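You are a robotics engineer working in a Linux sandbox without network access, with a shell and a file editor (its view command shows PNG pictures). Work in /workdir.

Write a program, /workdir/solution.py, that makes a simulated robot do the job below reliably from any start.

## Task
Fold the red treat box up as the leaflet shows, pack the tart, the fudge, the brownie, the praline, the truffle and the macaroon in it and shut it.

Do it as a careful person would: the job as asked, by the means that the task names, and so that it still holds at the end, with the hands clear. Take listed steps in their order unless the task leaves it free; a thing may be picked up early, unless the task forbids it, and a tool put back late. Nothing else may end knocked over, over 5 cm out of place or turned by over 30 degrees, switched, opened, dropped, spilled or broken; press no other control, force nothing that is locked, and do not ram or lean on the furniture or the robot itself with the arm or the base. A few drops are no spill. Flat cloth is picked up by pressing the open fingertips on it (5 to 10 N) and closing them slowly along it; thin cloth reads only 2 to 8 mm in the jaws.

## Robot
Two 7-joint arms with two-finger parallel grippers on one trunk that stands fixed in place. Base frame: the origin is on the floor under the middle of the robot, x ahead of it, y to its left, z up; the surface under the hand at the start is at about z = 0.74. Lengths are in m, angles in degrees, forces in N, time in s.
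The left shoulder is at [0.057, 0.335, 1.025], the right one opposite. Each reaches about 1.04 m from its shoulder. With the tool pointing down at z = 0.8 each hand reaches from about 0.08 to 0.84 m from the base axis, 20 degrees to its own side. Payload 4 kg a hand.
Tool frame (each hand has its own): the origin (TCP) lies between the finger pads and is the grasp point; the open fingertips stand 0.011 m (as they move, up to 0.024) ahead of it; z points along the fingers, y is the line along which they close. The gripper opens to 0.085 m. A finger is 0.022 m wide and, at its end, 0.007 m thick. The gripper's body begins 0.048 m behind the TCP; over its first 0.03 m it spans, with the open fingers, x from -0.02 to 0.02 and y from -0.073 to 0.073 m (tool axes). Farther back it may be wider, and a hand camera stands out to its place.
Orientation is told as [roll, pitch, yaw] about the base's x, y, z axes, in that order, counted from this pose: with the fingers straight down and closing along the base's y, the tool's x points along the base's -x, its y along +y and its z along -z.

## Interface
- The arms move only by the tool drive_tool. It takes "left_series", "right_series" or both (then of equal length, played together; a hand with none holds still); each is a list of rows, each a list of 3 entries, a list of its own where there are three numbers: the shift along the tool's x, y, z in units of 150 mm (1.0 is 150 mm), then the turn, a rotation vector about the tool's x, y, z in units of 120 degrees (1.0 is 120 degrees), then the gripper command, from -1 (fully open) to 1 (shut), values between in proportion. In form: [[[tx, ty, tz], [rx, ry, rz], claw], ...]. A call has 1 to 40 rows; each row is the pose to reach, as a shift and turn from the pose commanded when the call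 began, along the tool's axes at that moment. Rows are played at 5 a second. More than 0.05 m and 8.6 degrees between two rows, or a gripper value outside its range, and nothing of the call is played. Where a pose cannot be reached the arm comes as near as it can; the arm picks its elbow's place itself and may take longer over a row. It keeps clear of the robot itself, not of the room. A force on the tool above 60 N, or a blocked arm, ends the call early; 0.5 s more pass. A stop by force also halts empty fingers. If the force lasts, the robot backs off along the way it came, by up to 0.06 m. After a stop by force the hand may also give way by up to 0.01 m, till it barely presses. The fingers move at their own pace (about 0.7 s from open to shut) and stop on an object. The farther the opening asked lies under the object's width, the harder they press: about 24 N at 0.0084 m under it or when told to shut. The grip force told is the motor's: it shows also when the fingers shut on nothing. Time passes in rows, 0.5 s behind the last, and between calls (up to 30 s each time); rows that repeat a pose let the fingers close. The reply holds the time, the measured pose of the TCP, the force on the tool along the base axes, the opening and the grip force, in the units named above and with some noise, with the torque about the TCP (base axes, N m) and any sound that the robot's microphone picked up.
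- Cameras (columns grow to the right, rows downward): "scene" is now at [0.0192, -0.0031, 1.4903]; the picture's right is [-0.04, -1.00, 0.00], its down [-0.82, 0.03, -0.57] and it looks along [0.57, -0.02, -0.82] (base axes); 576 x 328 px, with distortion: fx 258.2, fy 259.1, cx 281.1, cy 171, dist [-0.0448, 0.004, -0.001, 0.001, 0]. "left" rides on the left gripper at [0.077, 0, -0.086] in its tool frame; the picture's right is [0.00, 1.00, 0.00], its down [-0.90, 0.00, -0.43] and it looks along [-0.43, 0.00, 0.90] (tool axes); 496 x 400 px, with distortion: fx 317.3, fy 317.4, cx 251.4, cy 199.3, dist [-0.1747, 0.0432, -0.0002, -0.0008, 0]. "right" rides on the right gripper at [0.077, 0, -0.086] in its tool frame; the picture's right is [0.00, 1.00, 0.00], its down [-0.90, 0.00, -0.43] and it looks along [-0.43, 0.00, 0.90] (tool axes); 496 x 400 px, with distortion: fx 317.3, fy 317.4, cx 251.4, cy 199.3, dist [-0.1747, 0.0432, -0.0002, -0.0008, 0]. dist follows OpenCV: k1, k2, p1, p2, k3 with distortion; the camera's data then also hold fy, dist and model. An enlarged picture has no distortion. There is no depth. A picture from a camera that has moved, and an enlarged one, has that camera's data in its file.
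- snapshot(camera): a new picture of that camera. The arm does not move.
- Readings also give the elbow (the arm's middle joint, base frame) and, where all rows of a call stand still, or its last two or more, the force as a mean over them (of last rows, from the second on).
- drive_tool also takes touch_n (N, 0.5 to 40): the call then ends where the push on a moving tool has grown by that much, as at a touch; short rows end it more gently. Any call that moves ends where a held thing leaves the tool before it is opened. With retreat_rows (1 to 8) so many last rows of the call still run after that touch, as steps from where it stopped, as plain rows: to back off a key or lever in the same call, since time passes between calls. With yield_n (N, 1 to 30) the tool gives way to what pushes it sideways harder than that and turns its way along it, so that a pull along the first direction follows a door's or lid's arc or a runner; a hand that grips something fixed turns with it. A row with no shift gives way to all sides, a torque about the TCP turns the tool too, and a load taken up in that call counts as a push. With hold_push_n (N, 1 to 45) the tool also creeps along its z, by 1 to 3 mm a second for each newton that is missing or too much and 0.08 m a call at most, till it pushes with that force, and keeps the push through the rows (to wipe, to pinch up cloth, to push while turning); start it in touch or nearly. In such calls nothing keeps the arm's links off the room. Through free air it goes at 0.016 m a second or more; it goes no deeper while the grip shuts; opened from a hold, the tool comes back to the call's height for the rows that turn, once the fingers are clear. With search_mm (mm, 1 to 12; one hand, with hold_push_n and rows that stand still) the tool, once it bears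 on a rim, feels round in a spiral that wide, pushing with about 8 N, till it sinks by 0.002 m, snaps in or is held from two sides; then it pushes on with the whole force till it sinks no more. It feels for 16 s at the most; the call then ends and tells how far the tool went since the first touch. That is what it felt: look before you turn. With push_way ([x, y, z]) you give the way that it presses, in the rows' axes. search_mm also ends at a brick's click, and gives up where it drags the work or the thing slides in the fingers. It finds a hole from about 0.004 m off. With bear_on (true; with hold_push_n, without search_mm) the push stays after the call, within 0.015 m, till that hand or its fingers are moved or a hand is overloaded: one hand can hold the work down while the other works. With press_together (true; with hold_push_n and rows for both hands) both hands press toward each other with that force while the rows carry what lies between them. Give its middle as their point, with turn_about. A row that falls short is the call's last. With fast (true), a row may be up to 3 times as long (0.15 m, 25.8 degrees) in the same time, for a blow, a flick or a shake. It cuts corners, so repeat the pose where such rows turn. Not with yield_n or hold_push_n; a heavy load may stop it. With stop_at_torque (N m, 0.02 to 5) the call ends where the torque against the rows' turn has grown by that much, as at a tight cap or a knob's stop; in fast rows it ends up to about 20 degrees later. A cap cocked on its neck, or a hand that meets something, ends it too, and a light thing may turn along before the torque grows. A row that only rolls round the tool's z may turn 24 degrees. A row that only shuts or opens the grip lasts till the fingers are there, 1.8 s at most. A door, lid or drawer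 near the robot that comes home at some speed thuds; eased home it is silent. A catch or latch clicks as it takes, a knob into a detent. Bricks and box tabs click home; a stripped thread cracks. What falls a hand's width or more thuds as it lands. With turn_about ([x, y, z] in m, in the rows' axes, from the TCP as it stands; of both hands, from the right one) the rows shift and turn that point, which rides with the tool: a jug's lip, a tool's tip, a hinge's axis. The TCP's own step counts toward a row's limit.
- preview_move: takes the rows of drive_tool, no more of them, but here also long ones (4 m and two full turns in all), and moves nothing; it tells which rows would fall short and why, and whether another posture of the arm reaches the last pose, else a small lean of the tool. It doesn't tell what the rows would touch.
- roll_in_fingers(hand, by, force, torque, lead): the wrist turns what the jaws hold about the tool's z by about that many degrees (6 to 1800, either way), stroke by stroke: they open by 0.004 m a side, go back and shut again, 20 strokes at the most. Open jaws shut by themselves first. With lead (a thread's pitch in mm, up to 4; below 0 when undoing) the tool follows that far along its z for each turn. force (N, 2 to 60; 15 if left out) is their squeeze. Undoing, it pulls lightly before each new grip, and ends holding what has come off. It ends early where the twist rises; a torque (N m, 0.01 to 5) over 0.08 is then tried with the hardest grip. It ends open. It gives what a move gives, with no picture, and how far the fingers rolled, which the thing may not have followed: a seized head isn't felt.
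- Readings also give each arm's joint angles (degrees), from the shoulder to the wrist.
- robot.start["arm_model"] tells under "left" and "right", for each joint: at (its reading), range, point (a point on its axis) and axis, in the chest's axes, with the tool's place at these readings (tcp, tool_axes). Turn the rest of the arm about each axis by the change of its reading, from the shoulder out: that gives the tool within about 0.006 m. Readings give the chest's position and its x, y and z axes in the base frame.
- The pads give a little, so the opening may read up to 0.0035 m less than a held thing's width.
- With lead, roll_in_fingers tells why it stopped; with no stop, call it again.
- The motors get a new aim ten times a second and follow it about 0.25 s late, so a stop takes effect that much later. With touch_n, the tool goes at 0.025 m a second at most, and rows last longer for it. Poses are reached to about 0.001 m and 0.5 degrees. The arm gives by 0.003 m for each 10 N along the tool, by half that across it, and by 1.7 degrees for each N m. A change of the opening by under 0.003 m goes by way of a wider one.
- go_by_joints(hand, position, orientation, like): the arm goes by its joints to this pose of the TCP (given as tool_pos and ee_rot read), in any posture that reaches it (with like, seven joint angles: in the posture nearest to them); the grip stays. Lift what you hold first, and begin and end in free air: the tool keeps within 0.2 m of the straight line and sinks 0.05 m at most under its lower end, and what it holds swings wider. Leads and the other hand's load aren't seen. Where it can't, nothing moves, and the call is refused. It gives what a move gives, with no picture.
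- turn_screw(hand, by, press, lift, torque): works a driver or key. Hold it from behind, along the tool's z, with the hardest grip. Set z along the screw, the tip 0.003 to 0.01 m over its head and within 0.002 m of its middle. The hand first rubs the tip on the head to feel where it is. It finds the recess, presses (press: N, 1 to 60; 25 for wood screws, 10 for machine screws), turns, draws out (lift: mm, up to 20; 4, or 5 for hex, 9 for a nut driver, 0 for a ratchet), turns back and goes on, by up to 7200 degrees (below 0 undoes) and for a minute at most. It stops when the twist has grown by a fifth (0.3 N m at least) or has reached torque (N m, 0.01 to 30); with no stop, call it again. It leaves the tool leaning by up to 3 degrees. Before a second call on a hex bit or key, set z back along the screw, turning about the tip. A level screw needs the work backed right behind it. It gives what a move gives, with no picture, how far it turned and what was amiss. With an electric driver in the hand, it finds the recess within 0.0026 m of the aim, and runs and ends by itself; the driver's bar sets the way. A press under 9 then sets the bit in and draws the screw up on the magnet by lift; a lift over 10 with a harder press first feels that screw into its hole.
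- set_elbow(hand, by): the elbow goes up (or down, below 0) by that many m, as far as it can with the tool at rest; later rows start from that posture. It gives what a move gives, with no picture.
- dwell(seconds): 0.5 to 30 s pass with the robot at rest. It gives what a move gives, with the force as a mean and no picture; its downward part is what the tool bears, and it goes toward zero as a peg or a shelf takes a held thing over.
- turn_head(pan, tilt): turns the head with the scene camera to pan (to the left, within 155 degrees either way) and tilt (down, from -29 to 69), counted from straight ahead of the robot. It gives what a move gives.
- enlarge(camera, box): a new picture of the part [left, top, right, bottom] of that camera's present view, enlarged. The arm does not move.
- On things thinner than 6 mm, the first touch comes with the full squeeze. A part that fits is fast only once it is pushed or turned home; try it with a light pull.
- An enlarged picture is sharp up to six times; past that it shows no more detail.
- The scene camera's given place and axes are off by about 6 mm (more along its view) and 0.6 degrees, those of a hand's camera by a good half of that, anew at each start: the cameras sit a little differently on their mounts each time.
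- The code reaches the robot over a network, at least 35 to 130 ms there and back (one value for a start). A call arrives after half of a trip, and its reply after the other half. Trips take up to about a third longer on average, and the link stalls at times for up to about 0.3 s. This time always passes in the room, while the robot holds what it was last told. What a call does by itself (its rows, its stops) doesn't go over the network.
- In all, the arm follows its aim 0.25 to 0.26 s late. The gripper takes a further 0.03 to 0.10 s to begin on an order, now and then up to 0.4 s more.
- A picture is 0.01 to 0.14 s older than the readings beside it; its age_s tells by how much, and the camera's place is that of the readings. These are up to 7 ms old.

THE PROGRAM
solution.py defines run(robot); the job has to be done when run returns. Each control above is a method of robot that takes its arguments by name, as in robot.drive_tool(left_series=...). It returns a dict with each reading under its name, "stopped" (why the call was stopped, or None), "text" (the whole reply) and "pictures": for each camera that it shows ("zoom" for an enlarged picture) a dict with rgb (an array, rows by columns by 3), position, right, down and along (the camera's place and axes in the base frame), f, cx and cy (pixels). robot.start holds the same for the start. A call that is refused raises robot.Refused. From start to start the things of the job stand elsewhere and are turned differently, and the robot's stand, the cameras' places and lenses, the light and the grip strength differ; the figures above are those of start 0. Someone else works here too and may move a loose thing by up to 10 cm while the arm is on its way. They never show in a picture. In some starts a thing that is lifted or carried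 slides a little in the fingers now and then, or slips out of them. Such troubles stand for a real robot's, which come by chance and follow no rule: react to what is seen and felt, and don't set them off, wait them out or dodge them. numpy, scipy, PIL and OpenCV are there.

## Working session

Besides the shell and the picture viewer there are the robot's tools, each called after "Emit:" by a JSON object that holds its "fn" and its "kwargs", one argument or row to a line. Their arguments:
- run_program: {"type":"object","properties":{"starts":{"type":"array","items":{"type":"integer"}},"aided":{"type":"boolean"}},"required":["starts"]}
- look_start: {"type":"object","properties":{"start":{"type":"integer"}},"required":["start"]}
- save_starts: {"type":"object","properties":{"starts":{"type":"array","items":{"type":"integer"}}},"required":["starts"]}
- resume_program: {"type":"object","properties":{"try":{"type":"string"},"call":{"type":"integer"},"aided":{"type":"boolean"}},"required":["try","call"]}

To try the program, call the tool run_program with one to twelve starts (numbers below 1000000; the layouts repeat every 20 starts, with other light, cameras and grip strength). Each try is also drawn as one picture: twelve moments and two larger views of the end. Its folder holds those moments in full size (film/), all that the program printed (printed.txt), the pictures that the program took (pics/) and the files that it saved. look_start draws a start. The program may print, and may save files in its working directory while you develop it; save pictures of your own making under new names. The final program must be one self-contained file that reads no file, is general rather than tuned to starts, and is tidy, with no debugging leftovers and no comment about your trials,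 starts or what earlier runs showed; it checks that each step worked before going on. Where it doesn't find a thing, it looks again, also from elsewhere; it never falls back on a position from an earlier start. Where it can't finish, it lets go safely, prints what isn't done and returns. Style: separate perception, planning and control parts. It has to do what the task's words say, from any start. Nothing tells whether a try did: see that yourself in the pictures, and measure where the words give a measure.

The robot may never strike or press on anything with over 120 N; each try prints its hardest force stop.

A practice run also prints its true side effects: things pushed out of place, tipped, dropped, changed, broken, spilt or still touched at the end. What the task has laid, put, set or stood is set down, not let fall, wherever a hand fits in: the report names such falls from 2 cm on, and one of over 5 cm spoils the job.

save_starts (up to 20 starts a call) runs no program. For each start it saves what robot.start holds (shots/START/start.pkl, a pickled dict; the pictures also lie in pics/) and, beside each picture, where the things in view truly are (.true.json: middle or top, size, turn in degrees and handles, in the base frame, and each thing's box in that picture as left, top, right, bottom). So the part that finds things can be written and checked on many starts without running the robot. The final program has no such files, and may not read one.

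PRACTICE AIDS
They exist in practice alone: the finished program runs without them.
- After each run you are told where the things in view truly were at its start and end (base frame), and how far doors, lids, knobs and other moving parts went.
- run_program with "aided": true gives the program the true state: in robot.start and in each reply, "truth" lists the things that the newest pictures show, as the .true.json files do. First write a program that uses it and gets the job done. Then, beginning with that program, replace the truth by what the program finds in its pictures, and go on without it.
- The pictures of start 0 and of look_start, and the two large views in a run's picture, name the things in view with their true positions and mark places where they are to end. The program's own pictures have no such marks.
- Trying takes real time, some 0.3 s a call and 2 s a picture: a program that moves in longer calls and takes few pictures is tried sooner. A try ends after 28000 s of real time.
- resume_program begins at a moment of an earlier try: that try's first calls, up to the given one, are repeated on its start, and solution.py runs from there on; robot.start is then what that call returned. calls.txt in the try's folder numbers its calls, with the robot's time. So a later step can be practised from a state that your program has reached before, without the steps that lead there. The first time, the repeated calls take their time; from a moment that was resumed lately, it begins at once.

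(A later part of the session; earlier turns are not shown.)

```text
truly, at the start (base frame, m): red treat box middle [0.507, -0.091, 0.741], turned 152.0 degrees; tart middle [0.516, 0.359, 0.749], turned -73.0 degrees; red treat box inside top [0.506, -0.093, 0.743], turned 152.0 degrees; fudge middle [0.674, 0.292, 0.749], turned -149.0 degrees; brownie middle [0.608, 0.174, 0.749], turned 109.0 degrees; praline middle [0.44, 0.22, 0.748], turned -169.0 degrees; truffle middle [0.734, 0.188, 0.753], turned 169.0 degrees; macaroon middle [0.422, 0.339, 0.752], turned 120.0 degrees; red treat box right side middle [0.402, -0.036, 0.741], turned to 0.0 degrees (shut 90.0, open 0.0); red treat box right back ear middle [0.344, -0.144, 0.741], turned to 0.0 degrees (shut 90.0, open 0.0); red treat box right front ear middle [0.459, 0.073, 0.741], turned to -0.0 degrees (shut 90.0, open 0.0); red treat box back wall middle [0.449, -0.201, 0.741], turned to -0.0 degrees (shut 90.0, open 0.0); red treat box front wall middle [0.565, 0.019, 0.741], turned to -0.0 degrees (shut 90.0, open 0.0); red treat box wall top middle [0.579, 0.046, 0.741], turned to -0.0 degrees (shut 90.0, open 0.0); red treat box inner wall middle [0.593, 0.073, 0.741], turned to -0.0 degrees (shut 90.0, open 0.0); red treat box right lid wing middle [0.296, -0.259, 0.741], turned to 0.0 degrees (shut 90.0, open 0.0)
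truly, at the end (base frame, m): red treat box middle [0.519, -0.058, 0.741], turned 180.0 degrees; tart middle [0.466, -0.034, 0.752], turned -73.0 degrees; red treat box inside top [0.519, -0.06, 0.743], turned 180.0 degrees; fudge middle [0.47, -0.096, 0.752], turned 180.0 degrees; brownie middle [0.519, -0.031, 0.752], turned 89.0 degrees; praline middle [0.576, -0.038, 0.751], turned -170.0 degrees; truffle middle [0.571, -0.098, 0.756], turned 169.0 degrees; macaroon middle [0.518, -0.092, 0.755], turned 119.0 degrees; red treat box wall top middle [0.52, 0.035, 0.797], turned to 78.6 degrees (shut 90.0, open 0.0); red treat box front wall middle [0.52, 0.039, 0.769], turned to 89.6 degrees (shut 90.0, open 0.0); red treat box lid flap middle [0.52, 0.027, 0.777], turned to 88.3 degrees (shut 90.0, open 0.0); red treat box inner wall middle [0.52, 0.032, 0.771], turned to 100.5 degrees (shut 90.0, open 0.0); red treat box left front ear middle [0.582, 0.035, 0.769], turned to 89.6 degrees (shut 90.0, open 0.0); red treat box right lid wing middle [0.433, -0.061, 0.776], turned to 90.7 degrees (shut 90.0, open 0.0); red treat box right side middle [0.428, -0.057, 0.769], turned to 89.5 degrees (shut 90.0, open 0.0); red treat box lid middle [0.519, -0.065, 0.798], turned to 91.4 degrees (shut 90.0, open 0.0)
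truly, parts that move: red treat box right side turns from 90 (shut) to 0 (open) degrees: 0 at the start, 0 to 157.6 on the way, 89.5 at the end; red treat box right back ear turns from 90 (shut) to 0 (open) degrees: 0 at the start, -65.7 to 157.4 on the way, 89.5 at the end; red treat box right front ear turns from 90 (shut) to 0 (open) degrees: -0 at the start, -65.8 to 159.9 on the way, 89.9 at the end; red treat box back wall turns from 90 (shut) to 0 (open) degrees: -0 at the start, -0.1 to 90.5 on the way, 87.6 at the end; red treat box front wall turns from 90 (shut) to 0 (open) degrees: -0 at the start, -0.1 to 90.6 on the way, 89.6 at the end; red treat box wall top turns from 90 (shut) to 0 (open) degrees: -0 at the start, -0.3 to 81.1 on the way, 78.6 at the end; red treat box inner wall turns from 90 (shut) to 0 (open) degrees: -0 at the start, -0 to 127.5 on the way, 100.5 at the end; red treat box right lid wing turns from 90 (shut) to 0 (open) degrees: 0 at the start, 0 to 153.9 on the way, 90.7 at the end
The box is folded, packed and shut.

start 113: the program ran to its end; ended at 557 s after 336 calls; force stops 0; side effects: none; picture: runs/063_start113/film.png
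truly, at the start (base frame, m): red treat box middle [0.416, -0.112, 0.741], turned -163.0 degrees; tart middle [0.362, 0.128, 0.749], turned -61.0 degrees; red treat box inside top [0.416, -0.113, 0.743], turned -163.0 degrees; fudge middle [0.394, 0.351, 0.749], turned 64.0 degrees; brownie middle [0.332, 0.207, 0.749], turned 86.0 degrees; praline middle [0.455, 0.156, 0.748], turned 147.0 degrees; truffle middle [0.527, 0.245, 0.753], turned 43.0 degrees; macaroon middle [0.541, 0.163, 0.752], turned 62.0 degrees; red treat box left side middle [0.53, -0.077, 0.741], turned to 0.0 degrees (shut 90.0, open 0.0); red treat box front wall middle [0.379, 0.007, 0.741], turned to -0.0 degrees (shut 90.0, open 0.0); red treat box left front ear middle [0.494, 0.04, 0.741], turned to -0.0 degrees (shut 90.0, open 0.0); red treat box back wall middle [0.452, -0.231, 0.741], turned to -0.0 degrees (shut 90.0, open 0.0); red treat box wall top middle [0.37, 0.037, 0.741], turned to -0.0 degrees (shut 90.0, open 0.0); red treat box left back ear middle [0.566, -0.194, 0.741], turned to 0.0 degrees (shut 90.0, open 0.0); red treat box right side middle [0.302, -0.147, 0.741], turned to 0.0 degrees (shut 90.0, open 0.0); red treat box inner wall middle [0.361, 0.066, 0.741], turned to -0.0 degrees (shut 90.0, open 0.0)
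truly, at the end (base frame, m): red treat box middle [0.454, -0.114, 0.741], turned -177.0 degrees; tart middle [0.4, -0.094, 0.752], turned -59.0 degrees; red treat box inside top [0.454, -0.115, 0.743], turned -177.0 degrees; fudge middle [0.409, -0.154, 0.752], turned 3.0 degrees; brownie middle [0.455, -0.09, 0.752], turned 93.0 degrees; praline middle [0.507, -0.091, 0.751], turned 150.0 degrees; truffle middle [0.51, -0.153, 0.756], turned 45.0 degrees; macaroon middle [0.456, -0.151, 0.755], turned 64.0 degrees; red treat box wall top middle [0.449, -0.02, 0.797], turned to 81.2 degrees (shut 90.0, open 0.0); red treat box front wall middle [0.449, -0.017, 0.769], turned to 89.6 degrees (shut 90.0, open 0.0); red treat box right front ear middle [0.387, -0.023, 0.769], turned to 89.6 degrees (shut 90.0, open 0.0); red treat box lid flap middle [0.45, -0.029, 0.777], turned to 88.3 degrees (shut 90.0, open 0.0); red treat box inner wall middle [0.45, -0.024, 0.77], turned to 98.0 degrees (shut 90.0, open 0.0); red treat box left front ear middle [0.512, -0.018, 0.769], turned to 89.6 degrees (shut 90.0, open 0.0); red treat box right back ear middle [0.395, -0.21, 0.769], turned to 89.5 degrees (shut 90.0, open 0.0); red treat box back wall middle [0.458, -0.211, 0.769], turned to 87.6 degrees (shut 90.0, open 0.0)
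truly, parts that move: red treat box left side turns from 90 (shut) to 0 (open) degrees: 0 at the start, 0 to 159.7 on the way, 89.5 at the end; red treat box front wall turns from 90 (shut) to 0 (open) degrees: -0 at the start, -0 to 90.5 on the way, 89.6 at the end; red treat box left front ear turns from 90 (shut) to 0 (open) degrees: -0 at the start, -73 to 162.5 on the way, 89.6 at the end; red treat box back wall turns from 90 (shut) to 0 (open) degrees: -0 at the start, -0.1 to 90.5 on the way, 87.6 at the end; red treat box wall top turns from 90 (shut) to 0 (open) degrees: -0 at the start, -0.3 to 97 on the way, 81.2 at the end; red treat box left back ear turns from 90 (shut) to 0 (open) degrees: 0 at the start, -73 to 160.7 on the way, 89.5 at the end; red treat box right side turns from 90 (shut) to 0 (open) degrees: 0 at the start, 0 to 159 on the way, 89.5 at the end; red treat box inner wall turns from 90 (shut) to 0 (open) degrees: -0 at the start, -0 to 108.9 on the way, 98 at the end
The box is folded, packed and shut.

start 114: the program ran to its end; ended at 569 s after 344 calls; force stops 0; side effects: none; picture: runs/063_start114/film.png
truly, at the start (base frame, m): red treat box middle [0.404, -0.222, 0.741], turned -171.0 degrees; tart middle [0.553, 0.09, 0.749], turned 165.0 degrees; red treat box inside top [0.404, -0.224, 0.743], turned -171.0 degrees; fudge middle [0.326, 0.269, 0.749], turned 20.0 degrees; brownie middle [0.441, 0.135, 0.749], turned -101.0 degrees; praline middle [0.315, 0.196, 0.748], turned 144.0 degrees; truffle middle [0.564, 0.168, 0.753], turned 66.0 degrees; macaroon middle [0.35, 0.069, 0.752], turned 36.0 degrees; red treat box left side middle [0.521, -0.204, 0.741], turned to 0.0 degrees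 (shut 90.0, open 0.0); red treat box left front ear middle [0.502, -0.083, 0.741], turned to -0.0 degrees (shut 90.0, open 0.0); red treat box left back ear middle [0.54, -0.325, 0.741], turned to 0.0 degrees (shut 90.0, open 0.0); red treat box front wall middle [0.385, -0.099, 0.741], turned to -0.0 degrees (shut 90.0, open 0.0); red treat box wall top middle [0.38, -0.069, 0.741], turned to -0.0 degrees (shut 90.0, open 0.0); red treat box back wall middle [0.423, -0.345, 0.741], turned to -0.0 degrees (shut 90.0, open 0.0); red treat box inner wall middle [0.375, -0.039, 0.741], turned to -0.0 degrees (shut 90.0, open 0.0); box leaflet middle [0.806, -0.233, 0.873], turned -81.0 degrees
truly, at the end (base frame, m): red treat box middle [0.441, -0.132, 0.741], turned -177.0 degrees; tart middle [0.388, -0.112, 0.752], turned 167.0 degrees; red treat box inside top [0.441, -0.134, 0.743], turned -177.0 degrees; fudge middle [0.39, -0.171, 0.752], turned 3.0 degrees; brownie middle [0.441, -0.108, 0.752], turned -87.0 degrees; praline middle [0.493, -0.108, 0.751], turned 147.0 degrees; truffle middle [0.497, -0.166, 0.756], turned 67.0 degrees; macaroon middle [0.443, -0.168, 0.755], turned 39.0 degrees; red treat box wall top middle [0.436, -0.039, 0.797], turned to 85.4 degrees (shut 90.0, open 0.0); red treat box right back ear middle [0.383, -0.229, 0.769], turned to 89.5 degrees (shut 90.0, open 0.0); red treat box front wall middle [0.436, -0.036, 0.769], turned to 89.5 degrees (shut 90.0, open 0.0); red treat box back wall middle [0.446, -0.23, 0.769], turned to 87.6 degrees (shut 90.0, open 0.0); red treat box right front ear middle [0.374, -0.042, 0.769], turned to 89.6 degrees (shut 90.0, open 0.0); red treat box lid flap middle [0.436, -0.047, 0.777],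 turned to 88.3 degrees (shut 90.0, open 0.0); red treat box inner wall middle [0.436, -0.043, 0.77], turned to 93.9 degrees (shut 90.0, open 0.0); red treat box left front ear middle [0.498, -0.036, 0.769], turned to 89.6 degrees (shut 90.0, open 0.0)
truly, parts that move: red treat box left side turns from 90 (shut) to 0 (open) degrees: 0 at the start, 0 to 159.9 on the way, 89.5 at the end; red treat box left front ear turns from 90 (shut) to 0 (open) degrees: -0 at the start, -74.6 to 162.4 on the way, 89.6 at the end; red treat box left back ear turns from 90 (shut) to 0 (open) degrees: 0 at the start, -74.5 to 163.9 on the way, 89.5 at the end; red treat box front wall turns from 90 (shut) to 0 (open) degrees: -0 at the start, -0 to 90.5 on the way, 89.5 at the end; red treat box wall top turns from 90 (shut) to 0 (open) degrees: -0 at the start, -0.2 to 97.3 on the way, 85.4 at the end; red treat box back wall turns from 90 (shut) to 0 (open) degrees: -0 at the start, -0.1 to 90.5 on the way, 87.6 at the end; red treat box inner wall turns from 90 (shut) to 0 (open) degrees: -0 at the start, -0 to 109.7 on the way, 93.9 at the end; red treat box right lid wing turns from 90 (shut) to 0 (open) degrees: 0 at the start, 0 to 152.8 on the way, 89.8 at the end
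The box is folded, packed and shut.

start 116: the program ran to its end; ended at 597 s after 358 calls; force stops 0; side effects: none; picture: runs/063_start116/film.png
truly, at the start (base frame, m): red treat box middle [0.562, -0.22, 0.742], turned 162.0 degrees; tart middle [0.368, 0.104, 0.749], turned 157.0 degrees; red treat box inside top [0.561, -0.221, 0.743], turned 162.0 degrees; fudge middle [0.384, -0.058, 0.749], turned 59.0 degrees; brownie middle [0.493, 0.031, 0.749], turned -77.0 degrees; praline middle [0.528, 0.202, 0.748], turned 62.0 degrees; truffle middle [0.549, 0.091, 0.753], turned 176.0 degrees; macaroon middle [0.645, 0.111, 0.752], turned -15.0 degrees; red treat box right side middle [0.449, -0.182, 0.742], turned to -0.0 degrees (shut 90.0, open 0.0); red treat box right front ear middle [0.488, -0.066, 0.741], turned to 0.0 degrees (shut 90.0, open 0.0); red treat box front wall middle [0.601, -0.102, 0.741], turned to 0.0 degrees (shut 90.0, open 0.0); red treat box wall top middle [0.611, -0.073, 0.741], turned to 0.0 degrees (shut 90.0, open 0.0); red treat box inner wall middle [0.621, -0.044, 0.741], turned to 0.0 degrees (shut 90.0, open 0.0); red treat box right back ear middle [0.41, -0.298, 0.742], turned to 0.0 degrees (shut 90.0, open 0.0); red treat box back wall middle [0.522, -0.338, 0.742], turned to -0.0 degrees (shut 90.0, open 0.0); red treat box left side middle [0.675, -0.258, 0.742], turned to 0.0 degrees (shut 90.0, open 0.0)
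truly, at the end (base frame, m): red treat box middle [0.533, -0.191, 0.741], turned 179.0 degrees; tart middle [0.484, -0.167, 0.752], turned 152.0 degrees; red treat box inside top [0.533, -0.193, 0.743], turned 179.0 degrees; fudge middle [0.478, -0.226, 0.752], turned 0.0 degrees; brownie middle [0.537, -0.167, 0.752], turned -91.0 degrees; praline middle [0.587, -0.167, 0.751], turned 61.0 degrees; truffle middle [0.587, -0.229, 0.756], turned 176.0 degrees; macaroon middle [0.535, -0.228, 0.755], turned -17.0 degrees; red treat box right back ear middle [0.469, -0.283, 0.769], turned to 89.5 degrees (shut 90.0, open 0.0); red treat box back wall middle [0.532, -0.289, 0.769], turned to 87.7 degrees (shut 90.0, open 0.0); red treat box left back ear middle [0.594, -0.285, 0.769], turned to 89.5 degrees (shut 90.0, open 0.0); red treat box right lid wing middle [0.446, -0.193, 0.776], turned to 90.6 degrees (shut 90.0, open 0.0)
truly, parts that move: red treat box right side turns from 90 (shut) to 0 (open) degrees: -0 at the start, -0 to 159.1 on the way, 89.5 at the end; red treat box right front ear turns from 90 (shut) to 0 (open) degrees: 0 at the start, -70.7 to 159.8 on the way, 89.6 at the end; red treat box front wall turns from 90 (shut) to 0 (open) degrees: 0 at the start, 0 to 90.4 on the way, 89.6 at the end; red treat box wall top turns from 90 (shut) to 0 (open) degrees: 0 at the start, -0.3 to 96.4 on the way, 80.8 at the end; red treat box inner wall turns from 90 (shut) to 0 (open) degrees: 0 at the start, 0 to 109.2 on the way, 98.4 at the end; red treat box right back ear turns from 90 (shut) to 0 (open) degrees: 0 at the start, -70.7 to 162.6 on the way, 89.5 at the end; red treat box back wall turns from 90 (shut) to 0 (open) degrees: -0 at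 the start, -0.1 to 90.4 on the way, 87.7 at the end; red treat box left side turns from 90 (shut) to 0 (open) degrees: 0 at the start, 0 to 160 on the way, 89.8 at the end
The box is folded, packed and shut.

start 117: the program ran to its end; ended at 559 s after 347 calls; force stops 0; side effects: none; picture: runs/063_start117/film.png
truly, at the start (base frame, m): red treat box middle [0.527, -0.206, 0.741], turned -180.0 degrees; tart middle [0.404, 0.087, 0.749], turned 153.0 degrees; red treat box inside top [0.527, -0.208, 0.743], turned -180.0 degrees; fudge middle [0.56, 0.177, 0.749], turned -145.0 degrees; brownie middle [0.401, 0.225, 0.749], turned -163.0 degrees; praline middle [0.539, 0.277, 0.748], turned 130.0 degrees; truffle middle [0.619, 0.058, 0.753], turned -115.0 degrees; macaroon middle [0.625, 0.31, 0.752], turned 7.0 degrees; red treat box front wall middle [0.527, -0.082, 0.741], turned to -0.0 degrees (shut 90.0, open 0.0); red treat box wall top middle [0.527, -0.051, 0.741], turned to -0.0 degrees (shut 90.0, open 0.0); red treat box inner wall middle [0.526, -0.021, 0.741], turned to -0.0 degrees (shut 90.0, open 0.0); red treat box left front ear middle [0.646, -0.083, 0.741], turned to -0.0 degrees (shut 90.0, open 0.0); red treat box right front ear middle [0.408, -0.084, 0.741], turned to -0.0 degrees (shut 90.0, open 0.0); red treat box left side middle [0.647, -0.206, 0.741], turned to 0.0 degrees (shut 90.0, open 0.0); red treat box right side middle [0.408, -0.207, 0.741], turned to 0.0 degrees (shut 90.0, open 0.0); red treat box back wall middle [0.528, -0.331, 0.741], turned to -0.0 degrees (shut 90.0, open 0.0)
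truly, at the end (base frame, m): red treat box middle [0.493, -0.09, 0.741], turned -180.0 degrees; tart middle [0.442, -0.066, 0.752], turned 154.0 degrees; red treat box inside top [0.493, -0.092, 0.743], turned -180.0 degrees; fudge middle [0.439, -0.123, 0.752], turned -179.0 degrees; brownie middle [0.494, -0.063, 0.752], turned -180.0 degrees; praline middle [0.547, -0.066, 0.751], turned 129.0 degrees; truffle middle [0.547, -0.125, 0.756], turned -115.0 degrees; macaroon middle [0.493, -0.122, 0.755], turned 7.0 degrees; red treat box wall top middle [0.493, 0.003, 0.797], turned to 78.4 degrees (shut 90.0, open 0.0); red treat box right front ear middle [0.43, 0.003, 0.769], turned to 89.6 degrees (shut 90.0, open 0.0); red treat box front wall middle [0.493, 0.007, 0.769], turned to 89.6 degrees (shut 90.0, open 0.0); red treat box lid flap middle [0.493, -0.005, 0.777], turned to 88.4 degrees (shut 90.0, open 0.0); red treat box inner wall middle [0.493, 0.0, 0.771], turned to 100.7 degrees (shut 90.0, open 0.0); red treat box left front ear middle [0.555, 0.004, 0.769], turned to 89.6 degrees (shut 90.0, open 0.0)
truly, parts that move: red treat box front wall turns from 90 (shut) to 0 (open) degrees: -0 at the start, -0.1 to 90.6 on the way, 89.6 at the end; red treat box wall top turns from 90 (shut) to 0 (open) degrees: -0 at the start, -0.2 to 80.6 on the way, 78.4 at the end; red treat box inner wall turns from 90 (shut) to 0 (open) degrees: -0 at the start, -0 to 131.7 on the way, 100.7 at the end; red treat box left front ear turns from 90 (shut) to 0 (open) degrees: -0 at the start, -72.6 to 160 on the way, 89.6 at the end; red treat box right front ear turns from 90 (shut) to 0 (open) degrees: -0 at the start, -70.3 to 160.7 on the way, 89.6 at the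 end; red treat box left side turns from 90 (shut) to 0 (open) degrees: 0 at the start, 0 to 159.6 on the way, 89.5 at the end; red treat box right side turns from 90 (shut) to 0 (open) degrees: 0 at the start, 0 to 158.8 on the way, 89.5 at the end; red treat box back wall turns from 90 (shut) to 0 (open) degrees: -0 at the start, -0.1 to 90.5 on the way, 87.6 at the end
The box is folded, packed and shut.

start 118: the program ran to its end; ended at 551 s after 336 calls; force stops 0; side effects: none; picture: runs/063_start118/film.png
truly, at the start (base frame, m): red treat box middle [0.605, -0.155, 0.741], turned -173.0 degrees; tart middle [0.768, 0.087, 0.749], turned 4.0 degrees; red treat box inside top [0.605, -0.156, 0.743], turned -173.0 degrees; fudge middle [0.638, 0.177, 0.749], turned 63.0 degrees; brownie middle [0.629, 0.271, 0.749], turned 29.0 degrees; praline middle [0.463, 0.261, 0.748], turned 153.0 degrees; truffle middle [0.567, 0.156, 0.753], turned -159.0 degrees; macaroon middle [0.485, 0.104, 0.752], turned 45.0 degrees; red treat box right side middle [0.487, -0.17, 0.741], turned to 0.0 degrees (shut 90.0, open 0.0); red treat box right front ear middle [0.472, -0.048, 0.741], turned to -0.0 degrees (shut 90.0, open 0.0); red treat box front wall middle [0.59, -0.031, 0.741], turned to -0.0 degrees (shut 90.0, open 0.0); red treat box wall top middle [0.586, -0.001, 0.741], turned to -0.0 degrees (shut 90.0, open 0.0); red treat box right back ear middle [0.503, -0.291, 0.741], turned to 0.0 degrees (shut 90.0, open 0.0); red treat box inner wall middle [0.582, 0.029, 0.741], turned to -0.0 degrees (shut 90.0, open 0.0); red treat box back wall middle [0.621, -0.278, 0.741], turned to -0.0 degrees (shut 90.0, open 0.0); red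 treat box left side middle [0.723, -0.14, 0.741], turned to 0.0 degrees (shut 90.0, open 0.0)
truly, at the end (base frame, m): red treat box middle [0.544, -0.064, 0.741], turned -179.0 degrees; tart middle [0.494, -0.042, 0.752], turned 26.0 degrees; red treat box inside top [0.545, -0.066, 0.743], turned -179.0 degrees; fudge middle [0.493, -0.101, 0.752], turned 1.0 degrees; brownie middle [0.544, -0.039, 0.752], turned 1.0 degrees; praline middle [0.597, -0.04, 0.751], turned 155.0 degrees; truffle middle [0.598, -0.098, 0.756], turned -157.0 degrees; macaroon middle [0.544, -0.1, 0.755], turned 46.0 degrees; red treat box wall top middle [0.542, 0.029, 0.797], turned to 79.1 degrees (shut 90.0, open 0.0); red treat box front wall middle [0.542, 0.033, 0.769], turned to 89.6 degrees (shut 90.0, open 0.0); red treat box lid flap middle [0.543, 0.021, 0.778], turned to 88.7 degrees (shut 90.0, open 0.0); red treat box inner wall middle [0.543, 0.025, 0.771], turned to 100.0 degrees (shut 90.0, open 0.0); red treat box left front ear middle [0.605, 0.03, 0.769], turned to 89.6 degrees (shut 90.0, open 0.0); red treat box right lid wing middle [0.458, -0.069, 0.777], turned to 90.5 degrees (shut 90.0, open 0.0); red treat box right side middle [0.453, -0.066, 0.769], turned to 89.5 degrees (shut 90.0, open 0.0)
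truly, parts that move: red treat box right side turns from 90 (shut) to 0 (open) degrees: 0 at the start, 0 to 159 on the way, 89.5 at the end; red treat box right front ear turns from 90 (shut) to 0 (open) degrees: -0 at the start, -70.8 to 159.6 on the way, 89.9 at the end; red treat box front wall turns from 90 (shut) to 0 (open) degrees: -0 at the start, -0 to 90.6 on the way, 89.6 at the end; red treat box wall top turns from 90 (shut) to 0 (open) degrees: -0 at the start, -0.3 to 80.8 on the way, 79.1 at the end; red treat box right back ear turns from 90 (shut) to 0 (open) degrees: 0 at the start, -70.8 to 160 on the way, 89.5 at the end; red treat box inner wall turns from 90 (shut) to 0 (open) degrees: -0 at the start, -0 to 131.3 on the way, 100 at the end; red treat box back wall turns from 90 (shut) to 0 (open) degrees: -0 at the start, -0.1 to 90.5 on the way, 87.6 at the end; red treat box left side turns from 90 (shut) to 0 (open) degrees: 0 at the start, 0 to 159.7 on the way, 89.5 at the end
The box is folded, packed and shut.
```

```bash
cd /workdir; cp solution.py my/solution_063.py; cp -r src my/src_063; for d in runs/063_*; do echo "$(basename $d): $(cat $d/printed.txt | tr '\n' '|' | cut -c1-200)"; done; ls runs/063_start106 runs/063_start106/film; head -5 runs/063_start106/calls.txt | cut -c1-250
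```

```text
063_start106: The box is folded, packed and shut.|
063_start107: The box is folded, packed and shut.|
063_start108: The box is folded, packed and shut.|
063_start109: The box is folded, packed and shut.|
063_start110: The box is folded, packed and shut.|
063_start111: The box is folded, packed and shut.|
063_start112: The box is folded, packed and shut.|
063_start113: The box is folded, packed and shut.|
063_start114: The box is folded, packed and shut.|
063_start116: The box is folded, packed and shut.|
063_start117: The box is folded, packed and shut.|
063_start118: The box is folded, packed and shut.|
runs/063_start106:
calls.txt
film
film.png
pics
printed.txt
solution.py

runs/063_start106/film:
00_0s.png
01_22s.png
02_41s.png
03_78s.png
04_102s.png
05_135s.png
06_173s.png
07_221s.png
08_275s.png
09_381s.png
10_475s.png
11_567s.png
1 6.1 s go_by_joints
2 13.9 s go_by_joints
3 15.1 s turn_head
4 15.2 s snapshot
5 15.7 s enlarge
```

View /workdir/runs/063_start116/film.png

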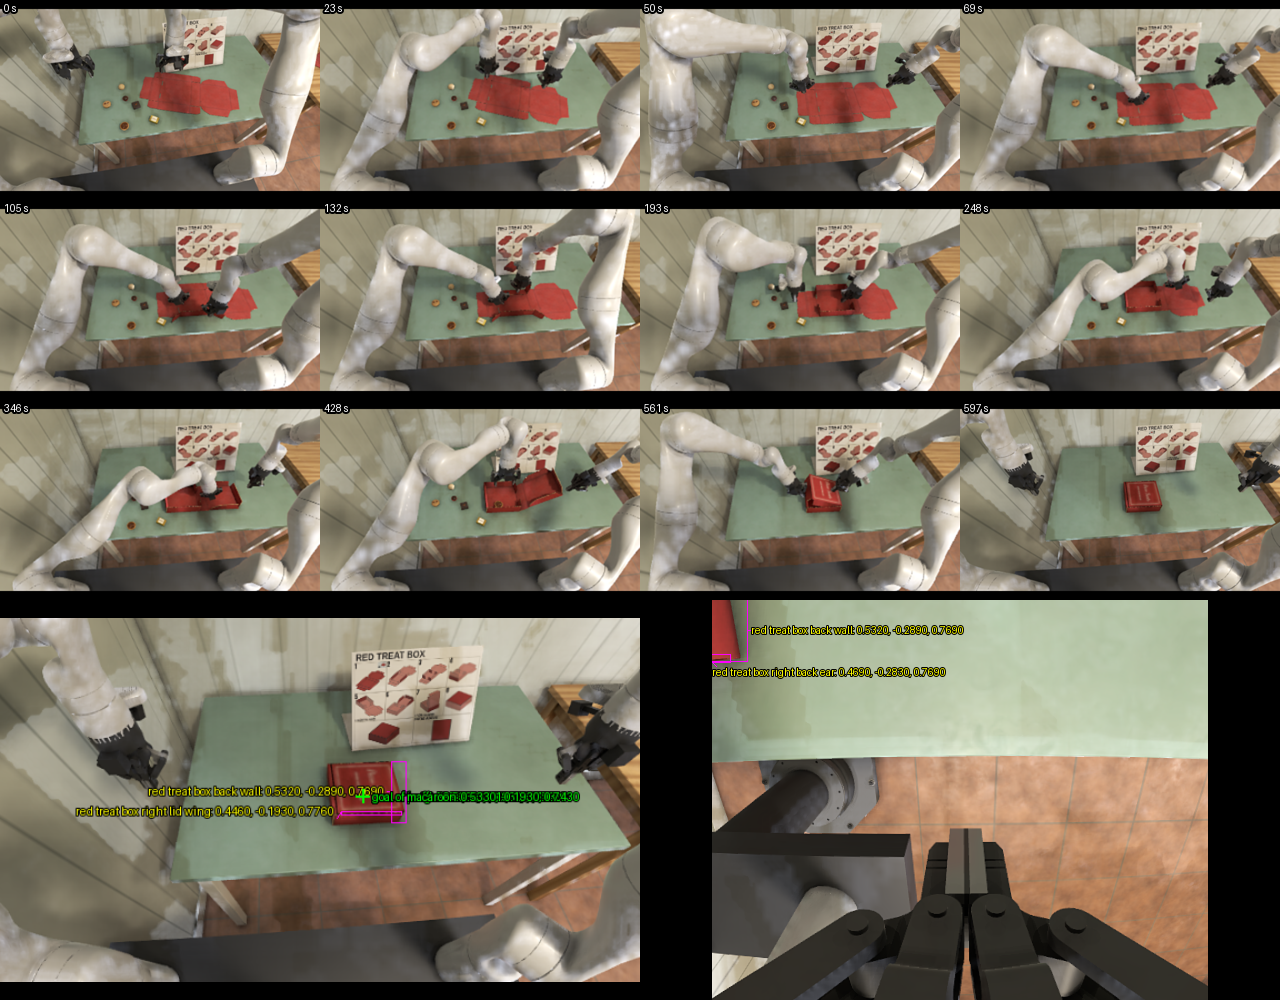

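```bash
cd /workdir; cat > my/ends.py <<'E'
import sys, glob, numpy as np
from PIL import Image, ImageDraw
ds = sorted(glob.glob(f'/workdir/runs/{sys.argv[1]}_start*'))
W, H = 400, 300
m = Image.new('RGB', (W*4, H*((len(ds)+3)//4)))
for i, d in enumerate(ds):
    z = sorted(p for p in glob.glob(d + '/pics/*.png') if 'zoom' in p)[-1]
    im = Image.open(z).convert('RGB'); im.thumbnail((W, H)); ImageDraw.Draw(im).text((4, 4), d.split('start')[-1], fill='yellow')
    m.paste(im, (i % 4 * W, i // 4 * H))
m.save('/workdir/my/m1.png')
E
ls runs/063_start116/pics | tail -4; python3 my/ends.py 063
```

```text
402_zoom.json
402_zoom.png
403_zoom.json
403_zoom.png
```

View /workdir/my/m1.png

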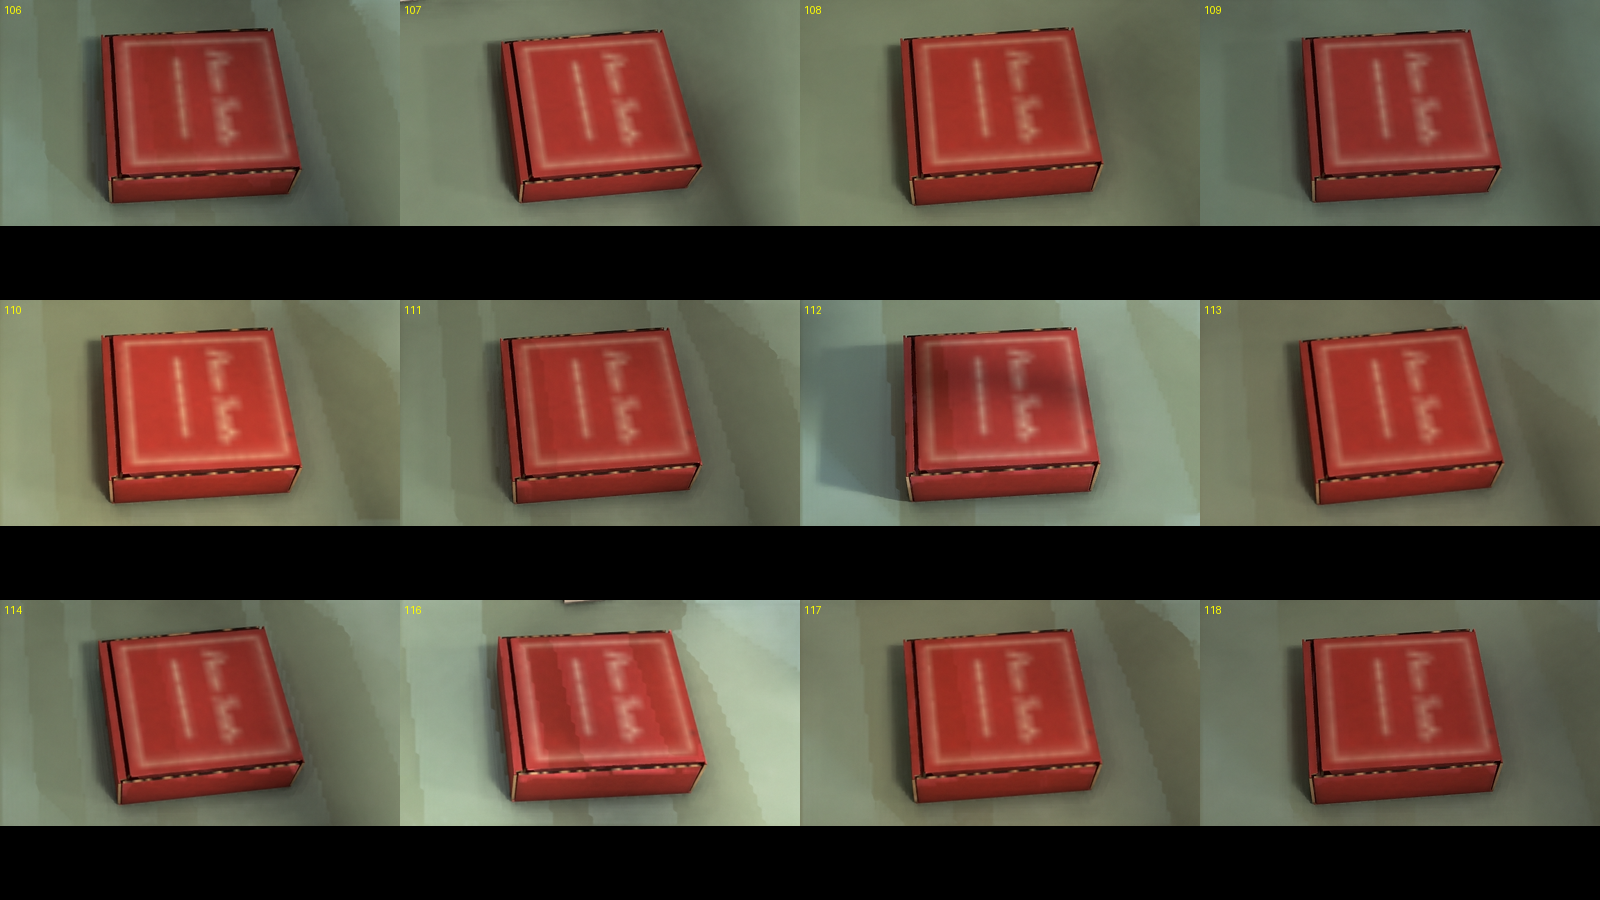

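Emit:
{"fn": "run_program", "kwargs": {
  "starts": [120,121,122,123,124,125,135,139,5041,7015,9004,31416]
}}

```text
start 120: the program ran to its end; ended at 575 s after 357 calls; force stops 0; side effects: none; picture: runs/064_start120/film.png
truly, at the start (base frame, m): red treat box middle [0.538, -0.167, 0.741], turned 148.0 degrees; tart middle [0.471, 0.068, 0.749], turned 100.0 degrees; red treat box inside top [0.537, -0.169, 0.743], turned 148.0 degrees; fudge middle [0.695, 0.139, 0.749], turned 10.0 degrees; brownie middle [0.454, 0.295, 0.749], turned 28.0 degrees; praline middle [0.533, 0.162, 0.748], turned 84.0 degrees; truffle middle [0.615, 0.271, 0.753], turned 146.0 degrees; macaroon middle [0.462, 0.178, 0.752], turned 62.0 degrees; red treat box back wall middle [0.473, -0.273, 0.741], turned to -0.0 degrees (shut 90.0, open 0.0); red treat box right side middle [0.436, -0.105, 0.741], turned to 0.0 degrees (shut 90.0, open 0.0); red treat box left side middle [0.64, -0.229, 0.741], turned to -0.0 degrees (shut 90.0, open 0.0); red treat box right back ear middle [0.373, -0.209, 0.741], turned to 0.0 degrees (shut 90.0, open 0.0); red treat box front wall middle [0.603, -0.061, 0.741], turned to -0.0 degrees (shut 90.0, open 0.0); red treat box left back ear middle [0.575, -0.334, 0.741], turned to 0.0 degrees (shut 90.0, open 0.0); red treat box wall top middle [0.619, -0.035, 0.741], turned to -0.0 degrees (shut 90.0, open 0.0); red treat box right front ear middle [0.501, 0.0, 0.741], turned to -0.0 degrees (shut 90.0, open 0.0)
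truly, at the end (base frame, m): red treat box middle [0.525, -0.099, 0.741], turned 179.0 degrees; tart middle [0.476, -0.073, 0.752], turned 100.0 degrees; red treat box inside top [0.525, -0.1, 0.743], turned 179.0 degrees; fudge middle [0.475, -0.133, 0.752], turned -2.0 degrees; brownie middle [0.528, -0.073, 0.752], turned -1.0 degrees; praline middle [0.581, -0.077, 0.751], turned 82.0 degrees; truffle middle [0.58, -0.138, 0.756], turned 145.0 degrees; macaroon middle [0.521, -0.133, 0.755], turned 61.0 degrees; red treat box wall top middle [0.527, -0.005, 0.797], turned to 79.1 degrees (shut 90.0, open 0.0); red treat box front wall middle [0.528, -0.002, 0.769], turned to 89.6 degrees (shut 90.0, open 0.0); red treat box lid flap middle [0.527, -0.014, 0.777], turned to 88.3 degrees (shut 90.0, open 0.0); red treat box inner wall middle [0.527, -0.009, 0.771], turned to 100.0 degrees (shut 90.0, open 0.0); red treat box left front ear middle [0.59, -0.007, 0.769], turned to 89.6 degrees (shut 90.0, open 0.0)
truly, parts that move: red treat box back wall turns from 90 (shut) to 0 (open) degrees: -0 at the start, -0.2 to 90.5 on the way, 87.6 at the end; red treat box right side turns from 90 (shut) to 0 (open) degrees: 0 at the start, 0 to 158.5 on the way, 89.5 at the end; red treat box left side turns from 90 (shut) to 0 (open) degrees: -0 at the start, -0 to 158.9 on the way, 89.5 at the end; red treat box right back ear turns from 90 (shut) to 0 (open) degrees: 0 at the start, -69.1 to 163.3 on the way, 89.5 at the end; red treat box front wall turns from 90 (shut) to 0 (open) degrees: -0 at the start, -0.1 to 90.5 on the way, 89.6 at the end; red treat box left back ear turns from 90 (shut) to 0 (open) degrees: 0 at the start, -70.2 to 162.8 on the way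, 89.5 at the end; red treat box wall top turns from 90 (shut) to 0 (open) degrees: -0 at the start, -0.6 to 80.6 on the way, 79.1 at the end; red treat box right front ear turns from 90 (shut) to 0 (open) degrees: -0 at the start, -69.2 to 159.9 on the way, 89.6 at the end
The box is folded, packed and shut.

start 121: the program ran to its end; ended at 615 s after 375 calls; force stops 0; side effects: none; picture: runs/064_start121/film.png
truly, at the start (base frame, m): red treat box middle [0.593, -0.315, 0.741], turned 134.0 degrees; tart middle [0.579, -0.024, 0.749], turned -151.0 degrees; red treat box inside top [0.592, -0.316, 0.743], turned 134.0 degrees; fudge middle [0.484, -0.03, 0.749], turned -93.0 degrees; brownie middle [0.601, 0.083, 0.749], turned -140.0 degrees; praline middle [0.525, 0.28, 0.748], turned 69.0 degrees; truffle middle [0.72, 0.012, 0.753], turned 141.0 degrees; macaroon middle [0.687, 0.158, 0.752], turned -67.0 degrees; red treat box right side middle [0.51, -0.229, 0.741], turned to 0.0 degrees (shut 90.0, open 0.0); red treat box right back ear middle [0.422, -0.314, 0.741], turned to 0.0 degrees (shut 90.0, open 0.0); red treat box right front ear middle [0.599, -0.144, 0.741], turned to 0.0 degrees (shut 90.0, open 0.0); red treat box back wall middle [0.504, -0.401, 0.741], turned to -0.0 degrees (shut 90.0, open 0.0); red treat box front wall middle [0.683, -0.228, 0.741], turned to -0.0 degrees (shut 90.0, open 0.0); red treat box wall top middle [0.705, -0.207, 0.741], turned to -0.0 degrees (shut 90.0, open 0.0); red treat box right lid wing middle [0.34, -0.408, 0.741], turned to 0.0 degrees (shut 90.0, open 0.0); red treat box inner wall middle [0.727, -0.186, 0.741], turned to 0.0 degrees (shut 90.0, open 0.0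)
truly, at the end (base frame, m): red treat box middle [0.576, -0.198, 0.741], turned -179.0 degrees; tart middle [0.524, -0.176, 0.752], turned -154.0 degrees; red treat box inside top [0.576, -0.2, 0.743], turned -179.0 degrees; fudge middle [0.524, -0.235, 0.752], turned -179.0 degrees; brownie middle [0.576, -0.174, 0.752], turned -179.0 degrees; praline middle [0.627, -0.176, 0.751], turned 71.0 degrees; truffle middle [0.631, -0.235, 0.756], turned 141.0 degrees; macaroon middle [0.574, -0.233, 0.755], turned -66.0 degrees; red treat box right back ear middle [0.514, -0.292, 0.769], turned to 89.5 degrees (shut 90.0, open 0.0); red treat box back wall middle [0.577, -0.296, 0.769], turned to 87.6 degrees (shut 90.0, open 0.0)
truly, parts that move: red treat box right side turns from 90 (shut) to 0 (open) degrees: 0 at the start, 0 to 158.5 on the way, 89.5 at the end; red treat box right back ear turns from 90 (shut) to 0 (open) degrees: 0 at the start, -69 to 159.6 on the way, 89.5 at the end; red treat box right front ear turns from 90 (shut) to 0 (open) degrees: 0 at the start, -69 to 163.1 on the way, 89.8 at the end; red treat box back wall turns from 90 (shut) to 0 (open) degrees: -0 at the start, -0.1 to 90.5 on the way, 87.6 at the end; red treat box front wall turns from 90 (shut) to 0 (open) degrees: -0 at the start, -0 to 90.5 on the way, 89.6 at the end; red treat box wall top turns from 90 (shut) to 0 (open) degrees: -0 at the start, -0.5 to 97.3 on the way, 81.2 at the end; red treat box right lid wing turns from 90 (shut) to 0 (open) degrees: 0 at the start, 0 to 154.8 on the way, 90.6 at the end; red treat box inner wall turns from 90 (shut) to 0 (open) degrees: 0 at the start, 0 to 109.3 on the way, 97.9 at the end
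The box is folded, packed and shut.

start 122: the program ran to its end; ended at 890 s after 559 calls; force stops 0; side effects: none; picture: runs/064_start122/film.png
truly, at the start (base frame, m): red treat box middle [0.437, -0.171, 0.741], turned 160.0 degrees; tart middle [0.612, 0.185, 0.749], turned -154.0 degrees; red treat box inside top [0.437, -0.173, 0.743], turned 160.0 degrees; fudge middle [0.543, 0.307, 0.749], turned 85.0 degrees; brownie middle [0.453, 0.15, 0.749], turned -12.0 degrees; praline middle [0.466, 0.233, 0.748], turned 57.0 degrees; truffle middle [0.519, 0.098, 0.753], turned -57.0 degrees; macaroon middle [0.653, 0.094, 0.752], turned 38.0 degrees; red treat box left front ear middle [0.591, -0.096, 0.741], turned to -0.0 degrees (shut 90.0, open 0.0); red treat box front wall middle [0.48, -0.054, 0.741], turned to -0.0 degrees (shut 90.0, open 0.0); red treat box left side middle [0.55, -0.212, 0.741], turned to 0.0 degrees (shut 90.0, open 0.0); red treat box wall top middle [0.49, -0.025, 0.741], turned to -0.0 degrees (shut 90.0, open 0.0); red treat box inner wall middle [0.5, 0.003, 0.741], turned to -0.0 degrees (shut 90.0, open 0.0); box leaflet middle [0.778, -0.207, 0.873], turned -75.0 degrees; red treat box right front ear middle [0.367, -0.016, 0.741], turned to -0.0 degrees (shut 90.0, open 0.0); red treat box right side middle [0.325, -0.131, 0.741], turned to 0.0 degrees (shut 90.0, open 0.0)
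truly, at the end (base frame, m): red treat box middle [0.44, -0.134, 0.741], turned 179.0 degrees; tart middle [0.388, -0.111, 0.752], turned -155.0 degrees; red treat box inside top [0.44, -0.136, 0.743], turned 179.0 degrees; fudge middle [0.389, -0.175, 0.752], turned -1.0 degrees; brownie middle [0.441, -0.109, 0.752], turned -1.0 degrees; praline middle [0.495, -0.112, 0.751], turned 55.0 degrees; truffle middle [0.493, -0.171, 0.756], turned -57.0 degrees; macaroon middle [0.438, -0.17, 0.755], turned 58.0 degrees; red treat box wall top middle [0.441, -0.041, 0.797], turned to 82.5 degrees (shut 90.0, open 0.0); red treat box right back ear middle [0.377, -0.227, 0.769], turned to 89.5 degrees (shut 90.0, open 0.0); red treat box back wall middle [0.439, -0.232, 0.769], turned to 87.6 degrees (shut 90.0, open 0.0); red treat box front wall middle [0.441, -0.038, 0.769], turned to 89.5 degrees (shut 90.0, open 0.0); red treat box right front ear middle [0.379, -0.04, 0.769], turned to 89.6 degrees (shut 90.0, open 0.0); red treat box lid flap middle [0.441, -0.049, 0.776], turned to 88.2 degrees (shut 90.0, open 0.0); red treat box inner wall middle [0.441, -0.045, 0.77], turned to 96.7 degrees (shut 90.0, open 0.0); red treat box left front ear middle [0.504, -0.041, 0.769], turned to 89.6 degrees (shut 90.0, open 0.0)
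truly, parts that move: red treat box left front ear turns from 90 (shut) to 0 (open) degrees: -0 at the start, -72.1 to 163.4 on the way, 89.6 at the end; red treat box front wall turns from 90 (shut) to 0 (open) degrees: -0 at the start, -0.1 to 90.5 on the way, 89.5 at the end; red treat box left side turns from 90 (shut) to 0 (open) degrees: 0 at the start, 0 to 159.3 on the way, 89.5 at the end; red treat box wall top turns from 90 (shut) to 0 (open) degrees: -0 at the start, -0.4 to 97.1 on the way, 82.5 at the end; red treat box inner wall turns from 90 (shut) to 0 (open) degrees: -0 at the start, -0 to 109.4 on the way, 96.7 at the end; red treat box right front ear turns from 90 (shut) to 0 (open) degrees: -0 at the start, -67.9 to 161.9 on the way, 89.6 at the end; red treat box right side turns from 90 (shut) to 0 (open) degrees: 0 at the start, 0 to 158.1 on the way, 89.5 at the end; red treat box lid flap turns from 90 (shut) to 0 (open) degrees: 0 at the start, 0 to 140.9 on the way, 88.2 at the end
The box is folded, packed and shut.

start 123: the program ran to its end; ended at 597 s after 365 calls; force stops 0; side effects: sweet brownie broken; picture: runs/064_start123/film.png
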